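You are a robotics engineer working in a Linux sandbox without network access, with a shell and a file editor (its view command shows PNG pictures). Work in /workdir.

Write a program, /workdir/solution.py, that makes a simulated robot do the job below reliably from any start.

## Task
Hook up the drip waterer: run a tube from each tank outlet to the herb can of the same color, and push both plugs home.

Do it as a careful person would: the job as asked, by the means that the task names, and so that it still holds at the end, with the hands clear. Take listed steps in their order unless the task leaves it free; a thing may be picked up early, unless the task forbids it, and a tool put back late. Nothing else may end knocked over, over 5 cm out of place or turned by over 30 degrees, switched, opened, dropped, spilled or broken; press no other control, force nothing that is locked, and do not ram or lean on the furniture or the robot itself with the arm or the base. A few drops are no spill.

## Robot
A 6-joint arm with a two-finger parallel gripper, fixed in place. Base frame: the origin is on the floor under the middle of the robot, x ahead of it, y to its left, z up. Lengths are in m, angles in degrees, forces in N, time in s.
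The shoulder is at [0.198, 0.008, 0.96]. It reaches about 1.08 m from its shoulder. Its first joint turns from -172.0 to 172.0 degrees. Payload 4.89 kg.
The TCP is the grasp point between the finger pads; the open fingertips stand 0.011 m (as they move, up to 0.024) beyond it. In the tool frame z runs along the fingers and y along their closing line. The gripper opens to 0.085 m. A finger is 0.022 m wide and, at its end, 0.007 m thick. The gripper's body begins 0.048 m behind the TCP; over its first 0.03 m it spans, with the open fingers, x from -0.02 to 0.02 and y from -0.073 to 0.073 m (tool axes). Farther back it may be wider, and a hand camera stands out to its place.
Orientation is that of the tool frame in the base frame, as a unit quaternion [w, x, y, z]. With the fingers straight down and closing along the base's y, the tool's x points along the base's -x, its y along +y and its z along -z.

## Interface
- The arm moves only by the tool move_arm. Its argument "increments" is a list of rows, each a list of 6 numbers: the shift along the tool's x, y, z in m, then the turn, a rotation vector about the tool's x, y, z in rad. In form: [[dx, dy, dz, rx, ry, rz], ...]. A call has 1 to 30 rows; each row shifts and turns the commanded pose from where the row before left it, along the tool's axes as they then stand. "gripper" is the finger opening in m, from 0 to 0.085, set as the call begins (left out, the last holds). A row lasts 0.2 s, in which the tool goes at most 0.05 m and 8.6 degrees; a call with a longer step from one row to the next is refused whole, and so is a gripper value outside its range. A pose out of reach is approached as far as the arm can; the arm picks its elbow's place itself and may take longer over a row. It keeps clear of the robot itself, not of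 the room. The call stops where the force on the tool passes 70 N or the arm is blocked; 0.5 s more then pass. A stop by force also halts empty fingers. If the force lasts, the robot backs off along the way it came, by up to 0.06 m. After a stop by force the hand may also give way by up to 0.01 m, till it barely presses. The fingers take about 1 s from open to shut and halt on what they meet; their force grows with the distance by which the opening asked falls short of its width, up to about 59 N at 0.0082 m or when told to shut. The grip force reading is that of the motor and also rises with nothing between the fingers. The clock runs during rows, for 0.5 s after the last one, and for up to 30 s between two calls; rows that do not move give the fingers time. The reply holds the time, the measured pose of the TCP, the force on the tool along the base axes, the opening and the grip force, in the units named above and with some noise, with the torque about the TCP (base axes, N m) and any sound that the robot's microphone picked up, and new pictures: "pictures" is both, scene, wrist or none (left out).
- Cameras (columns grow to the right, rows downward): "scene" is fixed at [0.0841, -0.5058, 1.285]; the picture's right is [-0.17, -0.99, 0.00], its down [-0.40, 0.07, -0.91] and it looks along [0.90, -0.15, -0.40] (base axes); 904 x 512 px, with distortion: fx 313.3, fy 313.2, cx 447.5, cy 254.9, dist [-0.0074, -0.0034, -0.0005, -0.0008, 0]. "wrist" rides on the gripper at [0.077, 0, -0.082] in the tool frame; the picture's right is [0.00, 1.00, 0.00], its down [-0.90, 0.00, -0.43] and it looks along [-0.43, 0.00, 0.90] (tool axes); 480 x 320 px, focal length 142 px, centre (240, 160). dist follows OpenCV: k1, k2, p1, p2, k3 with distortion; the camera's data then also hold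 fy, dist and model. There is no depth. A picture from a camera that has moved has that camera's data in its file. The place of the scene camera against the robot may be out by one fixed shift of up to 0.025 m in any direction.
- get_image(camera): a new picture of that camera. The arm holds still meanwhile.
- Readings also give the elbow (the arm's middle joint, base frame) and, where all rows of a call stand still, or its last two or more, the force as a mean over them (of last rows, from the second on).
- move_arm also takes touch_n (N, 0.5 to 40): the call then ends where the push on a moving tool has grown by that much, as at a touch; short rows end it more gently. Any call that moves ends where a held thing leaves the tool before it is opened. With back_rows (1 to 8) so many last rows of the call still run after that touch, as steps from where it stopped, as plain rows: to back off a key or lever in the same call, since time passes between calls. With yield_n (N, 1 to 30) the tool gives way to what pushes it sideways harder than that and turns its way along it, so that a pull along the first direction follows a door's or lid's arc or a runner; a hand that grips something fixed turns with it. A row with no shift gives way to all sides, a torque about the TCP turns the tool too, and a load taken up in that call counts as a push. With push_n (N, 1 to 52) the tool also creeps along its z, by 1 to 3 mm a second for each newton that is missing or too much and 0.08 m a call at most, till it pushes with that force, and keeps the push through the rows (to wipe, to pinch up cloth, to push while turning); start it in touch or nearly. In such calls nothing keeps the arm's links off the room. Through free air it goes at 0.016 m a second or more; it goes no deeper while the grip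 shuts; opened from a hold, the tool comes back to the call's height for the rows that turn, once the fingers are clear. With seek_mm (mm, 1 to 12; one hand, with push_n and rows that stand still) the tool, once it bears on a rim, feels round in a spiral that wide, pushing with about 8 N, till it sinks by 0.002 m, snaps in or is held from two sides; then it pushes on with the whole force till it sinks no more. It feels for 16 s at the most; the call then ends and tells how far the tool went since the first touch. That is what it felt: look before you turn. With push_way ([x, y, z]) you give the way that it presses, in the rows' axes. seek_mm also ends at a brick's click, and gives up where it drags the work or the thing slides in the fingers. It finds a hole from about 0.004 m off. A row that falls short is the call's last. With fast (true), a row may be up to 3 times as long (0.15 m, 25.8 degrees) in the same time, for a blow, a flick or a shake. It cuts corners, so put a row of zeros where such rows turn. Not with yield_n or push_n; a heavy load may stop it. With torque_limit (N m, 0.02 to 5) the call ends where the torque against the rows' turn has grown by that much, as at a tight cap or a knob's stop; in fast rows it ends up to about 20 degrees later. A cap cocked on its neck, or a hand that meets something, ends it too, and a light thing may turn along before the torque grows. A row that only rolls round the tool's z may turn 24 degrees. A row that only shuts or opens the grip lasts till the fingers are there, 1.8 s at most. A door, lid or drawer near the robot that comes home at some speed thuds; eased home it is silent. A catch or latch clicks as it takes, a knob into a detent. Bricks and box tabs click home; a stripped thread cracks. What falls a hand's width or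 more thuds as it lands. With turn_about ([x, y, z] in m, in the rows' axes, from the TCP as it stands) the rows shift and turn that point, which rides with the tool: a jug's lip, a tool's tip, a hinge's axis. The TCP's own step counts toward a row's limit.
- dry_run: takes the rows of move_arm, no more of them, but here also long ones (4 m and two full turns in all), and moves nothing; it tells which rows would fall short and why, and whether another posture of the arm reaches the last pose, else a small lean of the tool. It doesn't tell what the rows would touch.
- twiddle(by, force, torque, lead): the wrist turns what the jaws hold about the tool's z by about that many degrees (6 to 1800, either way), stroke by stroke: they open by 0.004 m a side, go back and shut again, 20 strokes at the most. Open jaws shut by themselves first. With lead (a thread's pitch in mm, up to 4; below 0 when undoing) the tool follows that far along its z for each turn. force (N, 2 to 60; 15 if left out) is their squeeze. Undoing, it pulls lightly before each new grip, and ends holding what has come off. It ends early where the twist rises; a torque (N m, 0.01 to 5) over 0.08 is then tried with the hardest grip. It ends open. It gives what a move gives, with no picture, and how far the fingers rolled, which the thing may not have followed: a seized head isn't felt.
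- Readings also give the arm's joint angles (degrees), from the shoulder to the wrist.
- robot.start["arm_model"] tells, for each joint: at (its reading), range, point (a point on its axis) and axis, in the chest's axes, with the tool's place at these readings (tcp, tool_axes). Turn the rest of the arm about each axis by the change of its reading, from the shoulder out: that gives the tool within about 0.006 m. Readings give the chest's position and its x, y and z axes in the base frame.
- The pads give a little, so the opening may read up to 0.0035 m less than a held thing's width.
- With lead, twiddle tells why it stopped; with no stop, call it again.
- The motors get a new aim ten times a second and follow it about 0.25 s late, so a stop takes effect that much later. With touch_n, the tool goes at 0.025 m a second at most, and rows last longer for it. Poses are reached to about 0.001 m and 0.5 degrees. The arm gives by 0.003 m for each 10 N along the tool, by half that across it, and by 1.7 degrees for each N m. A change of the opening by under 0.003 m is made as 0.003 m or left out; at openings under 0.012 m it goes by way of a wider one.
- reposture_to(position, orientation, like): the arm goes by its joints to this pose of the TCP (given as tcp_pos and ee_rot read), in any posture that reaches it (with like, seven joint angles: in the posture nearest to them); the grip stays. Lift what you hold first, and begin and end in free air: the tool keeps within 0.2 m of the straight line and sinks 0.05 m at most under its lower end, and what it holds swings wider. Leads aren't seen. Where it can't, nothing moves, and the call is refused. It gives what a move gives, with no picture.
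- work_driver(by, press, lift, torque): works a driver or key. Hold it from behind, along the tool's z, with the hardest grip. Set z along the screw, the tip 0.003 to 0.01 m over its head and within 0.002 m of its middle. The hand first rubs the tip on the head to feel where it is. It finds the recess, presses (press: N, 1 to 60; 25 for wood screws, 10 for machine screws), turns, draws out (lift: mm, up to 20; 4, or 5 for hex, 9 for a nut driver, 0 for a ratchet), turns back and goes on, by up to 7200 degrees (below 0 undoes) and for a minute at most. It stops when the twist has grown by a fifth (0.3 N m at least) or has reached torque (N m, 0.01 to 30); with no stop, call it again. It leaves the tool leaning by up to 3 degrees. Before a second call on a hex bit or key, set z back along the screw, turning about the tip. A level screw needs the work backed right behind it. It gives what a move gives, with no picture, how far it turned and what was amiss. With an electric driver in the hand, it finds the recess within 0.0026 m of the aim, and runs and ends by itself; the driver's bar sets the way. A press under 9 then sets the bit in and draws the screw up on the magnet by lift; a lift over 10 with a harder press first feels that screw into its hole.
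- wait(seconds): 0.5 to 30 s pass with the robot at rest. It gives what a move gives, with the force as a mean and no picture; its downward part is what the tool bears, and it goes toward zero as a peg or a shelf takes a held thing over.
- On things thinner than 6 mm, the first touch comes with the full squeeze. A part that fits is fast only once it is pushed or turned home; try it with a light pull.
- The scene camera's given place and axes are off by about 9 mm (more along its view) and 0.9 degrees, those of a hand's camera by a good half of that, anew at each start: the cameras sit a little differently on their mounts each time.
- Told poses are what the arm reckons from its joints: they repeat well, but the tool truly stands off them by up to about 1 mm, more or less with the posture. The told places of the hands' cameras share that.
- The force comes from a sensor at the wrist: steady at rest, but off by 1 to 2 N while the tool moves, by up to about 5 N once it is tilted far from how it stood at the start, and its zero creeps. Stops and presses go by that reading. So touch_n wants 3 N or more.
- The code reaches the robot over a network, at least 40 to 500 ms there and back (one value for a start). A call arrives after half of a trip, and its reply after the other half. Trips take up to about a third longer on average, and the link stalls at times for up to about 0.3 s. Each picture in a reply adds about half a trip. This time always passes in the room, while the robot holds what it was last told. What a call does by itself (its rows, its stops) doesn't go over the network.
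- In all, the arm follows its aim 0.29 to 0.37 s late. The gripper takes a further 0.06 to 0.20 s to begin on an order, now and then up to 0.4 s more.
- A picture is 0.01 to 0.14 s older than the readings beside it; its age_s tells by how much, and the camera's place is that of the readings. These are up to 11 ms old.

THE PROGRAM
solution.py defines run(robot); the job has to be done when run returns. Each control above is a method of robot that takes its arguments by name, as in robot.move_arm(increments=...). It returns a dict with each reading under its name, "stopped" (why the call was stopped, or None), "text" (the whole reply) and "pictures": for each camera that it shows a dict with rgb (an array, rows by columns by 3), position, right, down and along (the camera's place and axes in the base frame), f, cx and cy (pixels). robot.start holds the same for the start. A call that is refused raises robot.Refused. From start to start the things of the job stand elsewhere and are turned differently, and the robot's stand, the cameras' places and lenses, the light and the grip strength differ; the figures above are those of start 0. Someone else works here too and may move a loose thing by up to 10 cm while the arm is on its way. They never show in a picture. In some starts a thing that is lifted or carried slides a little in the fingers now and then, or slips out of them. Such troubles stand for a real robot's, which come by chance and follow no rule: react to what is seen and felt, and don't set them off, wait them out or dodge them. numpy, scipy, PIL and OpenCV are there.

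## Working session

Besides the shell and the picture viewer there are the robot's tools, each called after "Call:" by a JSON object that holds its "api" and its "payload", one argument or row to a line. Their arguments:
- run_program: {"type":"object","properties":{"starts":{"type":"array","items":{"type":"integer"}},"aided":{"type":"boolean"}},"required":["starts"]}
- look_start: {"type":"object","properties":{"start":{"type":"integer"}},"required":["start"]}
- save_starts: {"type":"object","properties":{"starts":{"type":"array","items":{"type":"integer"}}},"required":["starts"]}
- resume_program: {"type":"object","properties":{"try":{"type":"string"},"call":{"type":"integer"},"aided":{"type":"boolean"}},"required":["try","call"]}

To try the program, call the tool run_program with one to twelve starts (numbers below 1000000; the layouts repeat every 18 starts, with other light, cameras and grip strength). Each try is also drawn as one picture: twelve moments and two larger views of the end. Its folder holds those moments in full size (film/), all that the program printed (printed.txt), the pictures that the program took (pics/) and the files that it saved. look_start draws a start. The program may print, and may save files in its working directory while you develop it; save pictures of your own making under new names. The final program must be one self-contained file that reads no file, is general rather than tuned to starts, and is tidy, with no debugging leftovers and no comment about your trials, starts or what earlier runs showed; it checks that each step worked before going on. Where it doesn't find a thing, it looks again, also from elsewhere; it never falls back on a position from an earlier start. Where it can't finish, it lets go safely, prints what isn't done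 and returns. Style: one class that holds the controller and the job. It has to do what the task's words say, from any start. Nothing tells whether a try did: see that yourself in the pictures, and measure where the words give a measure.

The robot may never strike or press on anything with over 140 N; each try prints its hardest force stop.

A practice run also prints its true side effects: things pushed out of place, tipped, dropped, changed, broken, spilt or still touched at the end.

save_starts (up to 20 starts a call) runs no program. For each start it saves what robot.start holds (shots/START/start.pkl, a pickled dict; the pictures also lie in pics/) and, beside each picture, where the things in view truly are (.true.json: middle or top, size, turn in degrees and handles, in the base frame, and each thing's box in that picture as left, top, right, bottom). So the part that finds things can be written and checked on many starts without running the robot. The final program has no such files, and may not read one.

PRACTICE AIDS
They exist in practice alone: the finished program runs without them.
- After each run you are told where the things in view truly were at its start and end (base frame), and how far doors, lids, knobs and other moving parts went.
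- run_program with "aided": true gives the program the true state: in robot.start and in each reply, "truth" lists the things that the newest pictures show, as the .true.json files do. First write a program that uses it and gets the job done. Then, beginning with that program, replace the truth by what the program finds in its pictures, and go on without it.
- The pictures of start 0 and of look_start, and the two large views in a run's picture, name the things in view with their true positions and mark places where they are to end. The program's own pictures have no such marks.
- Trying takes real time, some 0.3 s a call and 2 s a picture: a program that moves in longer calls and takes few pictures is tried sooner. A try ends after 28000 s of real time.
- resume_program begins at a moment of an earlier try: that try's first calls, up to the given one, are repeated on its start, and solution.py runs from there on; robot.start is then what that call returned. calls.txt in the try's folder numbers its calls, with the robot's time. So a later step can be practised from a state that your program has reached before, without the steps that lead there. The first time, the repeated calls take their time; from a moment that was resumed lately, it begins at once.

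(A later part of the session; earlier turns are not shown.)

```bash
cd /workdir; ls runs/053_start2020 | head -50; tail -80 runs/053_start2020/out.txt
```

```text
cal.pkl
calls.txt
film
film.png
log.pkl
map_022.png
map_062.png
map_092.png
map_1006.png
map_1026.png
map_1037.png
map_1063.png
map_1074.png
map_1082.png
map_1093.png
map_1101.png
map_1112.png
map_1120.png
map_1131.png
map_1139.png
map_1150.png
map_1158.png
map_1169.png
map_1177.png
map_1188.png
map_1196.png
map_1207.png
map_1215.png
map_1226.png
map_123.png
map_1234.png
map_1245.png
map_1253.png
map_1264.png
map_1272.png
map_1283.png
map_1291.png
map_1302.png
map_1310.png
map_1321.png
map_1329.png
map_1340.png
map_152.png
map_182.png
map_193.png
map_222.png
map_248.png
map_259.png
map_267.png
map_278.png
[907] look 1 costs [] doubt [] top [] under [((0.13), (0.11))]
[918] look 1 costs [] doubt [] top [] under [((0.13), (0.11))]
[918] FINISH 5 None None under 0
[918] overhang? [-0.152 -0.007  0.032] 0.132 80.275
[918] unplug 5
[924]  seated gap 0.0148
[926]   pull 0.0148 pop None
[928] STOPPED [-0.074  0.128  0.069  0.     0.314  0.   ] [-0.4  0.9 -0.7] stopped in row 4: the force on the tool changed by as much a
[929] STOPPED [-0.078  0.127  0.071  0.     0.292  0.   ] [-0.8  0.5 -0.6] stopped in row 2: the force on the tool changed by as much a
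[931] STOPPED [-0.082  0.129  0.071  0.     0.272  0.   ] [-0.7  0.2 -0.2] stopped in row 3: the force on the tool changed by as much a
[933] STOPPED [-0.091  0.123  0.074  0.     0.233  0.   ] [ 0.   0.3 -0.4] stopped in row 3: the force on the tool changed by as much a
[935] STOPPED [-0.099  0.122  0.067  0.     0.233  0.   ] [ 7.   2.3 -1. ] stopped in row 2: the force on the tool changed by as much a
[936] STOPPED [-0.094  0.126  0.042  0.     0.233  0.   ] [ 5.2 -1.2  4.2] stopped in row 2: the force on the tool changed by as much a
[937] STOPPED [-0.092  0.127  0.037  0.     0.233  0.   ] [ 3.2 -1.2  2.6] stopped in row 4: the force on the tool changed by as much a
[940] STOPPED [-0.102  0.127  0.073  0.     0.233  0.   ] [3.9 0.5 0.6] stopped in row 3: the force on the tool changed by as much a
[941] UNHOOK 0 0.0 [0.417 0.598 0.209]
[951] look 2 costs [34.] doubt [0.] top [0.01] under []
[962] look 2 costs [43.] doubt [0.] top [0.028] under []
[962] START 5 3.6076 under 0
[962] pick [-0.126  0.054] 0.0075 [-78.  18.   0.] 0.03 0.0
[967]  gap 0.0148 [-1.05 -0.45  0.68]
[971]  before 5 0.0148 0.7546 10.0 0.8
[971]  corrected [-0.001  0.     0.002] 8.0
[974]   seek  it sank and bears again, or is held from  [-3.508  3.414  0.354] [0.0056, -0.003, 0.0002]
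[974]   push -0.34 -4.0111 [0.34 0.31 0.36] None 0.0148
[975]   push 12.4401 -3.711 [-12.44   -0.538   2.39 ] None 0.0148
[976]   push 23.9502 -3.4111 [-23.95   -1.006   4.07 ] None 0.0148
[977]   push 29.5099 -1.9111 [-29.51    0.585   1.58 ] None 0.0148
[978]   push 39.22 -1.6111 [-39.22   -0.284   1.51 ] None 0.0148
[979]   push 38.6401 2.5889 [-38.64   -0.334  -1.37 ] None 0.0148
[980]   push 51.3602 3.5889 [-51.36   -1.402   0.94 ] snap 0.0148
[984]   pushed snap
[995] look 0 costs [] doubt [] top [] under []
[1006] look 0 costs [] doubt [] top [] under []
[1006] FINISH 5 None None under 0
[1006] overhang? [-0.229  0.122  0.002] 0.0542 17.3114
[1006] hold [-0.217  0.111  0.007 -0.702  0.     0.   ] 0.218 0.847 0.018
[1011]  gap 0.0032
[1026] look 1 costs [30.] doubt [0.] top [0.039] under []
[1037] look 1 costs [30.] doubt [0.] top [0.04] under []
[1037] FINISH 5 [-0.141 -0.111] 0.0013 under 0
[1037] pick [-0.141 -0.111] 0.0075 [-18.  18.   0.] 0.03 0.0
[1042]  gap 0.0148 [-1.78  0.03  0.43]
[1045]  before 10 0.0148 0.7545 4.0 -0.8
[1048]   seek  it sank and bears again, or is held from  [-2.295  2.858 -0.1  ] [0.0063, -0.003, -0.0009]
[1048]   push 0.6099 -2.2954 [-0.61  0.48 -0.53] None 0.0148
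[1049]   push 12.7201 -1.8954 [-12.72   -0.358   0.92 ] None 0.0148
[1050]   push 18.3101 1.0045 [-18.31   -0.497   0.72 ] None 0.0148
[1051]   push 22.03 3.5045 [-22.03    0.204   0.72 ] snap 0.0148
[1053]   pushed snap
[1063] look 0 costs [] doubt [] top [] under []
[1074] look 0 costs [] doubt [] top [] under []
[1082] look 0 costs [] doubt [] top [] under []
[1093] look 0 costs [] doubt [] top [] under []
[1101] look 0 costs [] doubt [] top [] under []
[1112] look 0 costs [] doubt [] top [] under []
[1120] look 0 costs [] doubt [] top [] under []
[1131] look 0 costs [] doubt [] top [] under []
[1139] look 0 costs [] doubt [] top [] under []
[1150] look 0 costs [] doubt [] top [] under []
[1158] look 0 costs [] doubt [] top [] under []
[1169] look 0 costs [] doubt [] top [] under []
[1177] look 0 costs [] doubt [] top [] under []
[1188] look 0 costs [] doubt [] top [] under []
[1196] look 0 costs [] doubt [] top [] under []
[1207] look 0 costs [] doubt [] top [] under []
[1215] look 0 costs [] doubt [] top [] under []
[1226] look 0 costs [] doubt [] top [] under []
[1234] look 0 costs [] doubt [] top [] under []
[1245] look 0 costs [] doubt [] top [] under []
[1253] look 0 costs [] doubt [] top [] under []
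[1264] look 0 costs [] doubt [] top [] under []
[1272] look 0 costs [] doubt [] top [] under []
[1283] look 0 costs [] doubt [] top [] under []
[1291] look 0 costs [] doubt [] top [] under []
[1302] look 0 costs [] doubt [] top [] under []
[1310] look 0 costs [] doubt [] top [] under []
[1321] look 0 costs [] doubt [] top [] under []
[1329] look 0 costs [] doubt [] top [] under []
[1340] look 0 costs [] doubt [] top [] under []
```

```bash
cd /workdir; awk -F'[][]' '$2>=470 && $2<=600' runs/053_start2020/out.txt | cut -c1-170; echo ------; awk -F'[][]' '$2>=490 && $2<=560' runs/053_start2026/out.txt | cut -c1-170
```

```text
[474]  before 8 0.0148 0.8199 2.0 -0.4
[477]   seek  it sank and bears again, or is held from  [-3.716  4.018  1.   ] [0.0065, -0.0036, 0.0007]
[477]   push -0.74 -3.7158 [ 0.74 -0.29 -0.06] None 0.0148
[478]   push 12.74 -3.4158 [-12.74    0.092   1.25 ] None 0.0148
[479]   push 25.1499 -2.7158 [-25.15    0.574   2.37 ] None 0.0148
[480]   push 35.32 -1.8158 [-35.32   -0.024   3.04 ] None 0.0148
[481]   push 32.9599 3.2842 [-32.96    0.495   0.28 ] snap 0.0148
[485]   pushed snap
[495] look 6 costs [10. 29. 17.] doubt [0. 0. 0.] top [0.007 0.02  0.008] under [((0.19), (0.19)), ((0.19), (0.19)), ((0.26), (0.19)), ((0.19), (0.19)), ((0.19), (0.26))]
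[495] FORCED 8 8.1257
[503] look 6 costs [ 9. 29. 16.] doubt [0. 0. 0.] top [0.007 0.018 0.008] under [((0.2), (0.19)), ((0.2), (0.19)), ((0.26), (0.19)), ((0.19), (0.2)), ((0.19), (0.26))]
[503] wished [-0.051  0.112] 4.5919 inf best [-0.194  0.366] 11.0026
[511] look 6 costs [10. 28. 16.] doubt [0. 0. 0.] top [0.007 0.018 0.008] under [((0.2), (0.19)), ((0.2), (0.19)), ((0.26), (0.19)), ((0.19), (0.2)), ((0.19), (0.26))]
[511] wished [-0.051  0.111] 4.5902 inf best [-0.194  0.366] 11.0172
[519] look 6 costs [10. 28. 16.] doubt [0. 0. 0.] top [0.007 0.018 0.008] under [((0.2), (0.19)), ((0.2), (0.19)), ((0.26), (0.19)), ((0.19), (0.26))]
[519] START 4 9.3494 under 1
[519] pick [-0.075  0.158] 0.0075 [-30.  18.   0.] 0.022 4.9723
[523] STOPPED [-0.074  0.159  0.013 -0.524  0.314  0.   ] [-1.   0.7  0.8] stopped in row 5: the force on the tool changed by as much a
[524]  gap 0.0148 [-0.79  0.55  0.1 ]
[527]  before 4 0.0148 0.8123 4.0 -6.8
[527]  corrected [0.001 0.    0.007] 18.0
[530]   seek  it sank and bears again, or is held from  [ 4.08  -2.257  1.107] [0.0135, 0.0025, 0.0012]
[530]   push 0.6798 5.1378 [-0.68  0.99  0.25] None 0.0
[531]   pushed None
[532]   pull 0.0 None None
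[534] LEFT in the socket?
[541]  seated gap 0.0
[543] FAILED to plug in 4 0.0279
[552] look 6 costs [11. 30. 15.] doubt [0. 0. 0.] top [0.007 0.018 0.009] under [((0.19), (0.13)), ((0.27), (0.13))]
[552] PULL [-0.058  0.176] 0.0 2.445
[552] pick [-0.058  0.176] 0.0075 [-12.393  15.      0.   ] 0.03 2.445
[557]  gap 0.0148 [-0.55  0.2  -0.39]
[561] lane [-0.14 -0.04] [-0.14 -0.34] 3.9359
[566] STOPPED [-0.14  -0.34   0.014 -1.571  0.     0.   ] [-0.4  0.4  0.2] stopped in row 5: the force on the tool changed by as much a
[575] STOPPED [-0.155  0.235  0.151  0.     0.087  0.   ] [-0.9  1.1 -0.3] stopped in row 3: the held thing left the tool; the commande
[577] look 6 costs [35. 36. 58.] doubt [0.  0.  0.1] top [0.007 0.018 0.014] under []
[577] START 4 2.7979 under 0
[577] pick [-0.138  0.163] 0.0075 [-6. 18.  0.] 0.03 0.0
[582]  gap 0.0148 [-1.21  0.17 -0.62]
[585]  before 4 0.0148 0.844 2.0 -1.2
[588]   seek  it sank and bears again, or is held from  [-3.062  2.144  0.559] [0.0056, -0.0028, 0.0007]
[588]   push 0.2001 -3.0615 [-0.2  -0.5   0.23] None 0.0148
[589]   push 11.48 -2.7615 [-11.48   -0.238   2.75 ] None 0.0148
[590]   push 18.4501 -1.2615 [-18.45   -0.417   3.15 ] None 0.0148
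[591]   push 23.9399 2.0385 [-23.94    0.924   0.9  ] snap 0.0148
[595]   pushed snap
------
[491] look 4 costs [ 9. 21.] doubt [0. 0.] top [0.007 0.01 ] under []
[491] START 1 1.6801 under 0
[491] pick [-0.088 -0.248] 0.0075 [-6. 18.  0.] 0.03 0.0
[496]  gap 0.0147 [-0.39  1.    0.81]
[499]  before 1 0.0147 0.9146 -2.0 -0.4
[503]   seek  [-3.649  0.248  0.427] [0.0046, -0.0007, 0.0002]
[503]   push 8.4786 -3.6486 [-8.479  1.229  0.2  ] None 0.0147
[504]   push 18.7196 -3.0482 [-18.72    0.391   1.76 ] None 0.0147
[505]   push 19.4393 1.1517 [-19.439   0.612   2.12 ] snap 0.0147
[508]   pushed snap
[519] look 3 costs [22. 22.] doubt [0. 0.] top [0.033 0.009] under []
[519] FORCED UNPLUG 11
[519] unplug 1
[525]  seated gap 0.0147
[527]   pull 0.0147 pop None
[531] lane [-0.14 -0.04] [-0.14 -0.34] 3.84
[536] STOPPED [-0.14  -0.34   0.016 -1.571  0.     0.   ] [-0.3  1.1  1.8] stopped in row 5: the force on the tool changed by as much a
[547] look 1 costs [] doubt [] top [] under []
[558] look 2 costs [20.] doubt [0.] top [0.01] under []
```

```bash
cd /workdir; cat dev/parts/60_act.py
```

```text
    # Handling plugs and tubes

    def back_out(self, line):
        """Backs the hand out level from among the arcs, to behind this line; tells whether none held it back."""
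        snags = self.snags_at(self.pose)
        way = snags[:, AHEAD].max() - line
        if way < 0.001 or snags[:, HEIGHT].min() > ARC_TOP or not self.hooked_up():
            return True
        reply = self.travel(self.changed(self.pose, ahead=self.pose[AHEAD] - way), step=0.01, touch_n=7)
        return self.fell_short or not reply["stopped"]

    def unhook(self, attempt):
        """Feels where a tube holds the hand back. A finger steps over it; a knuckle turns its way and dips under it."""
        force, moment = self.force, self.moment
        self.travel(self.changed(self.pose, ahead=self.pose[AHEAD] + 0.015), step=0.01, rest=5, touch_n=12)
        misfit = np.linalg.norm(np.cross(SNAGS @ self.axes.T, force - self.force) - (moment - self.moment), axis=1)
        snag = np.argsort(misfit)[int(attempt % 4 == 3)]
        side = np.sign(SNAGS[snag, 1])
        self.say("UNHOOK", attempt, side, misfit)
        if not side:
            self.travel(self.changed(self.pose, up=self.pose[HEIGHT] + 0.025), step=0.01, touch_n=12)
            return
        turn = np.clip(self.pose[TURN] + self.wrap(side * rad(75) - self.pose[TURN]), *self.turn_range(self.pose))
        ahead = min(self.snags_at(self.pose)[snag, AHEAD] - 0.04, -0.075)
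        turned = self.changed(self.pose, ahead=ahead, turn=turn, tilt=0, roll=0)
        low = self.changed(turned, up=0.025, roll=-side * rad(20) * (attempt > 0 and ahead < -0.11))
        self.travel(self.within_reach(turned), self.within_reach(low), step=0.01, gripper=0.008, touch_n=8)

    def to_aisle(self, up=None):
        """Brings the hand out to the aisle, free of any tube that is in its way, and then to this height."""
        attempt = 0
        while not self.back_out(AISLE - 0.015):
            if attempt == 10:
                raise RuntimeError("a tube is caught on the hand")
            self.unhook(attempt)
            attempt += 1
        back = self.changed(self.pose, ahead=min(self.pose[AHEAD], AISLE))
        self.travel(back, self.changed(back, up=up or back[HEIGHT]))

    def hover_over(self, pose, opening):
        """Comes in from the aisle to a little over this pose; gives the view from there, or None if it is stopped."""
        over = self.changed(pose, up=pose[HEIGHT] + HOVER)
        gate = self.within_reach(self.changed(over, ahead=min(over[AHEAD], AISLE)))
        if self.travel(self.changed(gate, up=max(self.pose[HEIGHT], gate[HEIGHT])), gripper=opening)["stopped"]:
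            return None
        reply = self.travel(gate, over, rest=3, pictures="wrist")
        if reply["stopped"]:
            return None
        view = self.develop(self.view_after(reply))
        self.weigh([view])
        return view

    def lower_to(self, pose, short=0.0025):
        """Lowers the hand till it gets there or touches something; tells whether it came near enough."""
        self.travel(self.changed(pose, up=pose[HEIGHT] + 0.018))
        self.travel(pose, step=0.005, touch_n=7, rest=1)
        return self.pose[HEIGHT] < pose[HEIGHT] + short

    def let_go(self, opening):
        self.set_fingers(opening)
        self.travel(self.changed(self.pose, up=self.pose[HEIGHT] + HOVER), step=0.015)

    def holds_plug(self):
        return 0.012 < self.gap < 0.017

    def raise_plug(self):
        """Lifts the plug in the fingers off the table and out from the arcs; if it is held back, sets it down again."""
        low = self.pose
        reply = self.travel(self.changed(low, up=RAIL_HEIGHT + 0.004), step=0.006, touch_n=9, rest=1)
        if self.holds_plug() and not reply["stopped"] and (not self.depth_in_arcs(self.pose) or self.back_out(-0.11)):
            return True
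        self.travel(self.changed(low, up=self.pose[HEIGHT]))
        self.lower_to(low)
        return False

    def take_plug(self, grip):
        """Picks the plug up, if it still lies where it was seen."""
        plug, pose = grip.plug, grip.pose
        self.say("pick", plug.at, plug.up, np.degrees(pose[3:]), grip.opening, grip.risk)
        view = self.hover_over(pose, grip.opening)
        seen = self.find_plugs([view]) if view else []
        if any(np.linalg.norm(other.at - plug.at) < 0.009 + plug.up - PLUG_RADIUS for other in seen):
            if self.lower_to(pose, 0.006):
                self.set_fingers(0.0)
                self.say(" gap", self.gap, self.force)
                if self.holds_plug() and self.raise_plug():
                    return True
            self.let_go(grip.opening)
        self.say("FAILED to take the plug")
        self.setbacks.append(plug.at)
        return False

    def take_tube(self, hold):
        """Closes the fingers on a tube, if it still lies where it was seen."""
        self.say("hold", hold.pose, hold.behind, hold.risk, hold.opening)
        view = self.hover_over(hold.pose, hold.opening)
        stretch = hold.at + self.footprint(0, hold.pose[TURN], 0, 0.006, (-0.006, 0.006))
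        if view and self.sample(view, self.spot(*stretch.T, hold.pose[HEIGHT] - 0.004)[None], view.dark).max() > 0.4:
            if self.lower_to(hold.pose, 0.004):
                self.set_fingers(0.0)
                self.say(" gap", self.gap)
                if EMPTY_GAP < self.gap < 0.0075:
                    return True
            self.let_go(hold.opening)
        self.say("FAILED to take the tube")
        self.setbacks.append(hold.at)
        return False

    def carry_to(self, socket):
        """Brings the plug in the hand before the socket, over the loose tubes and round the ones that are hooked up."""
        home = self.socket_pose(socket, self.pose[TILT])
        before = self.changed(home, ahead=home[AHEAD] - STANDOFF)
        crowded = self.under_arcs(self.pose[RIGHT], home[RIGHT])
        back = self.changed(self.pose, ahead=min(self.pose[AHEAD], AISLE + 0.015 if crowded else -0.06))
        if socket < SOCKETS:
            high = 0.085 if abs(home[RIGHT] - back[RIGHT]) > 0.04 else back[HEIGHT]
            way = [back, self.changed(back, up=high), self.changed(home, ahead=back[AHEAD], up=high),
                   self.changed(home, ahead=back[AHEAD], up=back[HEIGHT])]
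        else:
            can = next(self.seat(can) for can, outlet in self.outlet_of.items() if outlet == socket)
            right = can[RIGHT] + np.clip(back[RIGHT] - can[RIGHT], -0.07, 0.07)
            way = [back, self.changed(home, ahead=-0.11, right=right, up=0.12, roll=0),
                   self.changed(home, ahead=-0.06, right=right, up=0.19, roll=0),
                   self.changed(home, ahead=0.03, up=0.195), self.changed(before, up=0.18)]
        reply = self.travel(*map(self.within_reach, way), before, step=0.025, rest=1)
        return not reply["stopped"] and self.holds_plug()

    def line_up(self, socket):
        """Looks how the plug sits in the fingers; gives the pose in which it would be home, or None."""
        home = self.socket_pose(socket, self.pose[TILT])
        if home is None:
            return None
        before = self.changed(home, ahead=home[AHEAD] - STANDOFF)
        view = self.view_after(self.travel(before, rest=2, pictures="wrist"))
        seen = self.measure_plug(view, before[:3], rad(np.arange(-40, 41, 2)))
        self.say(" before", socket, self.gap, seen.score, np.degrees(seen.pitch), seen.offset * 1e3)
        if not self.holds_plug() or seen.score < 0.55:
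            return None
        if abs(seen.pitch) < rad(7) and abs(seen.offset) < 0.003:
            return home
        along = np.clip(seen.offset, -0.002, 0.002) * seen.way[AHEAD]
        shift = np.array([along, 0, (seen.offset - along * seen.way[AHEAD]) / seen.way[HEIGHT]])
        pos, axes = self.tool_at(home)
        in_hand = (self.spot(*(home[:3] + shift)) - pos) @ axes
        home = self.socket_pose(socket, home[TILT] - seen.pitch * (abs(seen.pitch) > rad(5)))
        if home is None or not rad(-5) < home[TILT] < rad(50):
            return None
        pos, axes = self.tool_at(home)
        home[:3] += self.seat(socket) - self.local(pos + axes @ in_hand)
        self.say(" corrected", home[:3] - self.seat(socket), np.degrees(home[TILT]))
        return home if self.clearance(self.changed(home, ahead=home[AHEAD] - 0.002), 0.015, socket) > 0 else None

    def push_in(self, socket, idle, hardest):
        """Pushes ahead, a little harder each time, till the plug snaps in or the fingers near the face; then eases off.

        Tells whether it snapped.
        """
        snaps = self.snaps
        for _ in range(12):
            load = self.load_since(idle)
            depth = self.true_pose()[AHEAD] - self.seat(socket)[AHEAD]
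            self.say("  push", -load[AHEAD], depth * 1e3, load, "snap" if self.snaps > snaps else None, self.gap)
            if self.snaps > snaps or -load[AHEAD] > hardest or depth > 0.0035:
                break
            if self.nudge([0.004, *np.clip(load[1:] * GIVE, -0.002, 0.002)], rows=2, rest=2)["stopped"]:
                break
        self.ease(idle)
        self.say("  pushed", "snap" if self.snaps > snaps else None)
        return self.snaps > snaps

    def resists_tug(self, idle):
        """Whether the plug in the hand sticks in the hole when it is drawn back a little."""
        self.nudge([-0.003, 0, 0], rows=2, rest=2)
        resists = self.load_since(idle)[AHEAD] > 3
        self.say("  tug", self.load_since(idle))
        self.nudge([0.003, 0, 0], rows=2, rest=2)
        return resists

    def press_home(self, socket, home, retry):
        """Feels for the hole with the plug in the hand and pushes it in; tells whether it snapped.

        A plug that sticks halfway is left in the hole for a moment, to be gripped anew and straight.
        """
        if self.travel(self.changed(home, ahead=home[AHEAD] - 0.015), step=0.005, rest=2, touch_n=7)["stopped"]:
            return False
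        idle, snaps = self.force, self.snaps
        ahead = self.axes.T @ self.heading(self.frame[3])
        reply = self.run_rows([STILL] * 10, push_n=10, push_way=ahead.tolist(), seek_mm=6)
        self.ease(idle, keep=8)
        self.say("  seek", str(reply["stopped"])[18:60], (self.pose - home)[:3] * 1e3, reply.get("the tool went since the first touch"))
        if self.snaps > snaps or self.push_in(socket, idle, 42):
            return True
        deep = self.holds_plug() and self.pose[AHEAD] > home[AHEAD] - 0.0055
        if not deep or not (retry or "sank" in (reply["stopped"] or "") or self.resists_tug(idle)):
            return False
        self.set_fingers(0.022)
        straight = self.socket_pose(socket, home[TILT])
        self.travel(self.changed(straight, ahead=straight[AHEAD] - 0.006), step=0.004, rest=1)
        self.set_fingers(0.0)
        self.say("  regrip", self.gap)
        return self.snaps > snaps or (self.holds_plug() and self.push_in(socket, idle, 52))

    def pull_out(self, way):
        """Draws the hand straight back from a socket; tells whether the plug came along, and opens if it did not."""
        pops = self.pops
        reply = self.nudge([-way, 0, 0], rows=round(way / 0.0025), rest=2)
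        self.say("  pull", self.gap, reply.get("heard"), reply["stopped"])
        if reply["stopped"] or not self.holds_plug():
            self.let_go(0.028)
            return False
        self.pops = pops
        return True

    def insert(self, socket):
        """Gets the plug in the hand home, in up to three tries; tells whether it is fast there."""
        for retry in range(3):
            home = self.line_up(socket)
            if home is None:
                return False
            if self.press_home(socket, home, retry):
                return True
            if not self.pull_out(STANDOFF):
                self.say("LEFT in the socket?")
                if not self.take_seated_plug(socket, 0.004):
                    return False
                if self.push_in(socket, self.force, 52) or not self.pull_out(STANDOFF):
                    return True
        return False

    def plug_in(self, grip):
        """Takes a plug off the table and pushes it home. If that fails it is laid back on the table."""
        if not self.take_plug(grip):
            return False
        if self.carry_to(grip.socket) and self.insert(grip.socket):
            self.filled.add(grip.socket)
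            self.let_go(0.025)
            return True
        self.say("FAILED to plug in", grip.socket, self.gap)
        self.lay_down(grip.pose)
        return False

    def lay_down(self, pose):
        """Takes what is left in the hand away from the waterer and lays it on the table."""
        if 0.1 < self.pose[HEIGHT] < 0.195:
            self.travel(self.changed(self.pose, up=0.195))
        if self.shut and self.gap > EMPTY_GAP:
            back = self.changed(self.pose, ahead=min(self.pose[AHEAD], -0.06 if self.pose[HEIGHT] < 0.1 else -0.11))
            pose = self.changed(pose, up=PLUG_RADIUS + 0.001, tilt=self.pose[TILT])
            over = self.changed(pose, up=RAIL_HEIGHT + 0.004)
            self.travel(back, self.within_reach(self.changed(over, ahead=min(over[AHEAD], back[AHEAD]))), over)
            self.lower_to(pose)
            self.let_go(0.026)

    def take_seated_plug(self, socket, out=0.0):
        """Closes the fingers on the plug in a socket, which stands out by this much; tells whether they hold it."""
        poses = (self.socket_pose(socket, tilt) for tilt in rad([18, 24, 30, 35]))
        home = next((pose for pose in poses if pose is not None), None)
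        if home is None:
            return False
        self.to_aisle(home[HEIGHT] + HOVER)
        pose = self.changed(home, ahead=home[AHEAD] - out)
        if self.hover_over(pose, 0.028) and self.lower_to(pose):
            self.set_fingers(0.0)
            self.say(" seated gap", self.gap)
            if self.holds_plug():
                self.run_rows([STILL] * 2)
                return True
        self.let_go(0.028)
        return False

    def press_again(self, socket, out):
        """Pushes on a plug that may have come loose in its socket; tells whether it snapped in anew."""
        self.say("PRESS again", socket, out)
        if not self.take_seated_plug(socket, np.clip(out, 0.002, 0.008)):
            return False
        snapped = self.push_in(socket, self.force, 45)
        self.let_go(0.025)
        return snapped

    def unplug(self, socket):
        """Pulls the plug out of a socket; tells whether it is in the hand."""
        self.say("unplug", socket)
        if not self.take_seated_plug(socket) or not self.pull_out(0.035):
            return False
        self.filled.discard(socket)
        self.last_can = None
        self.travel(self.changed(self.pose, up=self.pose[HEIGHT] + HOVER), step=0.01, touch_n=7)
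        if socket < SOCKETS:
            self.back_out(-0.11)
        return True

    def draw_aside(self, scene, plug, side):
        """Moves a plug that the fingers can't get at to a free place, by its tube.

        Where the tube's two legs cross, the upper one is lifted over the other.
        """
        crossed = plug.over_partner != 0 and plug.partner is not scene.seated
        if crossed and (plug.over_partner < 0) != (self.in_vain % 3 == 2):
            plug = plug.partner
        hold = self.plan_hold(scene, plug, 0.075 if crossed else 0.015)
        if hold.risk > 14:
            return False
        swing = self.plan_swing(scene, hold, side)
        self.say("drag", plug.over_partner or "", plug.at, np.degrees(plug.turn), swing.way[-1][:4], swing.cost)
        if not self.take_tube(hold):
            return False
        way = np.array(swing.way)
        way[:, HEIGHT] += 0.65 * hold.behind * crossed
        if self.clearance(np.r_[plug.at, plug.up, plug.turn, 0, 0], 0.02) < 0.004:
            way[:2, HEIGHT] = self.pose[HEIGHT] + 0.004
        self.travel(*way, step=0.006, touch_n=7)
        self.lower_to(self.changed(self.pose, up=PLUG_RADIUS + 0.001))
        self.let_go(hold.opening)
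        return True

    def haul_in(self, scene, hold):
        """Brings the end of the tube being hooked up, which hangs over the table's edge, back onto the table."""
        if self.take_tube(hold):
            self.travel(*self.plan_haul(scene, hold), step=0.006, touch_n=7)
            self.lower_to(self.changed(self.pose, up=PLUG_RADIUS + 0.004))
            self.let_go(hold.opening)

    def lift_off(self, scene, hold):
        """Lifts a tube by its bend till both legs hang clear of the tube beneath, and lays it down away from that."""
        landing = self.plan_landing(scene, hold)
        self.say("LIFT", hold.plug.at, hold.behind, hold.risk, "to", getattr(landing, "touch", None), landing.cost)
        if landing.cost > 12 or not self.take_tube(hold):
            return False
        low, touch = self.pose, landing.touch
        forward = np.clip(-0.14 - low[AHEAD], 0, 0.09) * self.unit(low[TURN])
        up = [np.r_[low[:2] + share * forward, height, low[TURN], lean * touch[TILT], 0]
              for share, height, lean in ((0.2, 0.07, 0.6), (0.6, 0.14, 1), (1, 0.19, 1), (1, 0.28, 1))]
        across = self.unit(low[TURN] + np.pi / 2)
        free_leg = np.sign((hold.plug.partner.course[round(hold.behind / STRIDE) - 8, :2] - hold.at) @ across)
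        along, aside = self.unit(touch[TURN]), free_leg * self.unit(touch[TURN] + np.pi / 2)
        down = [np.r_[touch[:2] - back * along + side * aside, height, touch[TURN], lean * touch[TILT], 0]
                for back, side, height, lean in ((0, 0.02, 0.27, 1), (0, 0.02, 0.205, 1), (0.005, -0.025, 0.18, 1),
                                                 (0.03, -0.025, 0.13, 0.9), (0.07, -0.02, 0.08, 0.6),
                                                 (0.10, -0.02, 0.035, 0.27), (0.115, -0.02, 0.025, 0))]
        if not self.travel(*map(self.within_reach, up + down[:1]), step=0.012, rest=6)["stopped"]:
            if not self.travel(*map(self.within_reach, down[1:]), step=0.012)["stopped"]:
                self.lower_to(self.changed(self.pose, up=0.011))
        self.let_go(hold.opening)
        self.travel(self.changed(self.pose, tilt=0))
        return True

    def pull_free(self, tubes, flipped=False, behind=0.0):
        """Pulls the tube in the hand up and back till it hangs free, and lays it down clear of these tubes."""
        start = self.changed(self.pose, tilt=0, roll=0)
        for sway in (0, 0.05, -0.05):
            way = [self.changed(start, ahead=ahead, right=np.clip(start[RIGHT] + sway, -0.25, 0.25), up=up)
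                   for ahead, up in ((-0.17, 0.11), (-0.18, 0.25), (-0.15, 0.47)) if up > self.pose[HEIGHT] - 0.03]
            stopped = self.travel(*map(self.within_reach, way), step=0.008, touch_n=4)["stopped"]
            if self.gap < EMPTY_GAP:
                return
            if not stopped:
                top, *down = self.plan_lane(tubes, flipped, behind)
                abreast = self.within_reach(self.changed(top, ahead=self.pose[AHEAD], up=self.pose[HEIGHT]))
                if not self.travel(abreast, top, step=0.015, rest=10)["stopped"]:
                    self.travel(*down, step=0.012)
                break
            self.travel(self.changed(self.pose, up=max(self.pose[HEIGHT] - 0.04, start[HEIGHT])))
        else:
            self.travel(self.changed(self.pose, ahead=-0.13, up=0.06))
        self.lower_to(self.changed(self.pose, up=PLUG_RADIUS + 0.001))
        self.let_go(0.026)
```

```bash
cd /workdir; cat dev/parts/70_job.py; cat tmp/x4.py
```

```text
    # The job

    def free_side(self, right):
        """The side of this place on which the row of cans is still to be filled."""
        done = [self.seat(socket)[RIGHT] for socket in self.filled if socket < SOCKETS]
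        return 1 if right > np.mean(done or [0]) else -1

    def start_tube(self, scene):
        """Takes one step toward getting the next tube's first plug into a can's socket."""
        astray = [plug for plug in scene.loose if plug.partner is None or plug.course[:, HEIGHT].max() > 0.03]
        starts = self.plan_starts(scene)
        if starts and not astray and self.in_vain % 5 == 4:
            astray = min(starts, key=lambda start: start.wish).plug.tube.ends
        pull = self.plan_pull(scene, astray)
        if pull.risk < 8 + self.in_vain and self.in_vain % 5 != 3:
            self.say("PULL", pull.plug.at, pull.behind, pull.risk)
            if self.take_tube(pull) if pull.behind else self.take_plug(pull):
                others = [tube for tube in scene.tubes if all(tube is not plug.tube for plug in astray)]
                self.pull_free(others, pull.flipped, pull.behind)
            return
        if not starts:
            return
        best, wished = starts[0], min(starts, key=lambda start: start.wish + 0.1 * min(start.grip.risk, 10))
        if best.grip.risk > 4 + self.in_vain or best.cost > wished.wish + 3 + self.in_vain:
            self.say("wished", wished.plug.at, wished.wish, wished.grip.risk, "best", best.plug.at, best.cost)
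            self.draw_aside(scene, wished.plug, 0)
            return
        self.say("START", best.grip.socket, best.cost, "under", len(best.plug.tube.lies_under))
        self.strangers = best.plug.odds
        self.plug_in(best.grip)

    def finish_tube(self, scene, can):
        """Takes one step toward getting the other plug of this can's tube into its tank outlet."""
        own, plug = scene.seated.tube, scene.seated.partner
        self.say("FINISH", can, plug and plug.at, plug and plug.doubt, "under", len(own.lies_under))
        self.strangers = [(other, 0.6 * odds) for other, odds in scene.seated.odds]
        singles = [other for other in scene.loose if other.partner is None]
        if plug is None and len(singles) == 1 and len(scene.loose) == 2 * SOCKETS - len(self.filled):
            plug = singles[0]
            plug.doubt = 0.0
        if plug is None and self.in_vain < 3 and (hold := self.plan_overhang(scene)).risk < 9:
            self.haul_in(scene, hold)
            return
        if (plug is None and self.in_vain > 0) or self.in_vain > 8:
            if self.unplug(can):
                self.pull_free([tube for tube in scene.tubes if len(tube.ends) == 2 and tube is not own])
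            return
        if plug is None:
            return
        lift = self.plan_lift(scene)
        if lift.risk < 9 and self.in_vain < 5 and self.lift_off(scene, lift):
            return
        if lift.risk < 9 and self.in_vain < 3:
            return
        grip = self.plan_grip(scene, plug, self.outlet_of[can])
        if grip.risk > 4 + 0.5 * self.in_vain or plug.doubt > 0.2 + 0.1 * self.in_vain:
            self.say(" risk", grip.risk)
            self.draw_aside(scene, plug, self.free_side(self.seat(can)[RIGHT]))
        elif self.plug_in(grip):
            self.last_can, self.strangers = can, []

    def still_on_table(self, plug):
        """Whether the tube from a plug in a can's socket still has its bend on the table and ends in a loose plug."""
        middle = plug.course[round(0.14 / STRIDE):round(0.24 / STRIDE)]
        return plug.partner is not None and middle[:, HEIGHT].max() < 0.02 and middle[:, AHEAD].min() < -0.14

    def look_at_seats(self):
        """By how much each plug that should be home stands out of its socket; infinite where none is seen."""
        self.to_aisle(0.23)
        fits = {socket: [] for socket in self.filled}
        for right in (-0.17, -0.085, 0, 0.085, 0.17)[::1 if self.pose[RIGHT] < 0 else -1]:
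            pose = self.within_reach(np.array([0.02, right, 0.23, 0, rad(12), 0]))
            abreast = self.changed(pose, ahead=min(self.pose[AHEAD], pose[AHEAD]))
            view = self.view_after(self.travel(abreast, pose, rest=2, gripper=0.085, pictures="wrist"))
            for socket in fits:
                if abs(self.seat(socket)[RIGHT] - right) < 0.12:
                    fits[socket].append(self.measure_plug(view, self.seat(socket), [0.0]))
        self.to_aisle()
        out = {}
        for socket, seen in fits.items():
            best = max(fit.score for fit in seen)
            readings = [-fit.offset / fit.way[AHEAD] for fit in seen if fit.score > best - 0.06]
            out[socket] = np.mean(readings) if best > 0.5 else np.inf
        self.say("SEATS", np.array([out[s] for s in sorted(out)]) * 1e3, np.array([max(f.score for f in fits[s]) for s in sorted(out)]))
        return out

    def check_seats(self):
        """Makes sure that the plugs are home, also any that was heard to come loose; tells whether all was well."""
        out = self.look_at_seats()
        unexplained, self.pops, fine = self.pops, 0, not self.pops
        for socket in sorted(out, key=out.get, reverse=True)[:3]:
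            if out[socket] == np.inf:
                self.filled.discard(socket)
                self.last_can, unexplained, fine = None, unexplained - 1, False
            elif (unexplained > 0 or out[socket] > 0.0045) and self.press_again(socket, out[socket]):
                unexplained, fine = unexplained - 1, False
        return fine and not self.pops

    def take_step(self):
        """Looks at the table and does the next thing: ends the tube that is begun, mends a wrong one, or begins one."""
        for can, outlet in self.outlet_of.items():
            if can in self.filled and outlet not in self.filled:
                return self.finish_tube(self.look_over_table(can), can)
        stray = [outlet for can, outlet in self.outlet_of.items() if outlet in self.filled and can not in self.filled]
        scene = self.look_over_table(self.last_can)
        if scene.seated and self.still_on_table(scene.seated):
            stray.append(self.outlet_of[self.last_can])
        if not stray:
            self.start_tube(self.read_table(scene.views, None) if scene.seated and scene.seated.partner else scene)
        elif self.unplug(stray[0]):
            self.pull_free([tube for tube in scene.tubes if len(tube.ends) == 2])

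    def hook_up_all(self):
        """Tells whether all tubes are hooked up and their plugs were seen to be home."""
        for _ in range(80):
            self.checkpoint()
            before = set(self.filled)
            if len(self.filled) < 2 * SOCKETS and not self.pops:
                self.take_step()
            elif self.check_seats() and len(self.filled) == 2 * SOCKETS:
                return True
            self.in_vain = self.in_vain + 1 if self.filled == before else 0
            if self.in_vain > 14:
                break
        return False

    def withdraw(self):
        """Lays down what is still in the hand and takes the hand clear of the waterer."""
        try:
            self.lay_down(self.changed(self.pose, ahead=AISLE, roll=0))
            self.to_aisle(0.23)
        except (self.robot.Refused, RuntimeError) as trouble:
            print("The hand is not clear:", trouble)

    def work(self):
        done = False
        try:
            done = (self.frame is not None or self.survey()) and self.hook_up_all()
        except Exception as trouble:
            self.say(traceback.format_exc().replace("\n", " | "))
            print("Stopped:", trouble)
        if self.pose is not None:
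            self.withdraw()
        missing = [can + 1 for can in range(SOCKETS) if can not in self.hooked_up()]
        if done:
            print("All tubes are hooked up.")
        elif self.frame is None:
            print("Not done: the waterer was not found, so no tube is hooked up.")
        elif missing:
            print(f"Not done: cans {missing}, counted from the left, are not hooked up.")
        else:
            print("Not done: a plug may not be home.")


def experiment(job):
    plain, pulled = job.start_tube, set()
    job.max_calls = 1400
    def start_tube(scene):
        n = len(job.filled)
        starts = job.plan_starts(scene)
        if n in (8, 12) and n not in pulled and starts:
            pulled.add(n)
            ends = min(starts, key=lambda start: start.wish).plug.tube.ends
            pull = job.plan_pull(scene, ends)
            job.say("FORCED", n, pull.risk)
            if pull.risk < 8 and (job.take_tube(pull) if pull.behind else job.take_plug(pull)):
                job.pull_free([t for t in scene.tubes if t is not ends[0].tube], pull.flipped, pull.behind)
            return
        plain(scene)
    job.start_tube = start_tube
    finish = job.finish_tube
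    def finish_tube(scene, can):
        n = len(job.filled)
        if n in (5, 11) and n not in pulled and not scene.seated.tube.lies_under:
            pulled.add(n)
            job.say("FORCED UNPLUG", n)
            if job.unplug(can):
                job.pull_free([t for t in scene.tubes if len(t.ends) == 2 and t is not scene.seated.tube])
            return
        finish(scene, can)
    job.finish_tube = finish_tube
    keep = job.checkpoint
    def checkpoint():
        saved = {k: job.__dict__.pop(k) for k in ('start_tube', 'finish_tube', 'checkpoint')}
        try: keep()
        finally: job.__dict__.update(saved)
    job.checkpoint = checkpoint
    job.work()
```

```bash
cd /workdir; ls runs/053_start2020 | grep -v '^map_' | head -20; ls runs/053_start2020/film; ls runs/053_start2020/map_5* runs/053_start2026/map_5*; sed -n 560,580p runs/053_start2020/calls.txt | cut -c1-200; sed -n 525,545p runs/053_start2026/calls.txt | cut -c1-200; cat dev/log.py
```

```text
cal.pkl
calls.txt
film
film.png
log.pkl
out.txt
pics
printed.txt
solution.py
state_013.pkl
state_054.pkl
state_083.pkl
state_1017.pkl
state_1055.pkl
state_1074.pkl
state_1093.pkl
state_1112.pkl
state_113.pkl
state_1131.pkl
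state_1150.pkl
00_0s.png
01_93s.png
02_156s.png
03_354s.png
04_546s.png
05_947s.png
06_1182s.png
07_1620s.png
08_1999s.png
09_2722s.png
10_3180s.png
11_3532s.png
runs/053_start2020/map_503.png
runs/053_start2020/map_511.png
runs/053_start2020/map_519.png
runs/053_start2020/map_552.png
runs/053_start2020/map_577.png
runs/053_start2026/map_519.png
runs/053_start2026/map_547.png
runs/053_start2026/map_558.png
runs/053_start2026/map_566.png
runs/053_start2026/map_577.png
560 1619.6 s move_arm
561 1621.3 s move_arm
562 1628.8 s move_arm
563 1635.6 s move_arm
564 1639.6 s move_arm
565 1640.6 s move_arm
566 1642.3 s move_arm
567 1644.3 s move_arm
568 1645.7 s move_arm
569 1649.7 s move_arm
570 1651.5 s move_arm
571 1655.2 s move_arm
572 1657.3 s move_arm
573 1659.3 s move_arm
574 1661.3 s move_arm
575 1662.6 s move_arm
576 1663.7 s move_arm
577 1664.8 s move_arm
578 1668.5 s move_arm
579 1670.9 s move_arm
580 1672.0 s move_arm
525 1532.2 s move_arm
526 1533.4 s move_arm
527 1537.5 s move_arm
528 1539.8 s move_arm
529 1542.9 s move_arm
530 1552.9 s move_arm
531 1562.1 s move_arm
532 1569.3 s move_arm
533 1576.2 s move_arm
534 1580.2 s move_arm
535 1581.3 s move_arm
536 1583.0 s move_arm
537 1585.1 s move_arm
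538 1586.5 s move_arm
539 1590.5 s move_arm
540 1592.3 s move_arm
541 1596.2 s move_arm
542 1598.3 s move_arm
543 1600.5 s move_arm
544 1602.6 s move_arm
545 1604.8 s move_arm

import pickle, time
class Logged:
    def __init__(s, robot):
        s.robot = robot; s.start = robot.start; s.Refused = robot.Refused; s.log = [('start', {}, robot.start)]
    def __getattr__(s, name):
        def call(**kw):
            r = getattr(s.robot, name)(**kw); s.log.append((name, kw, r)); return r
        return call
    def dump(s):
        pickle.dump(s.log, open('log.pkl', 'wb'))
```

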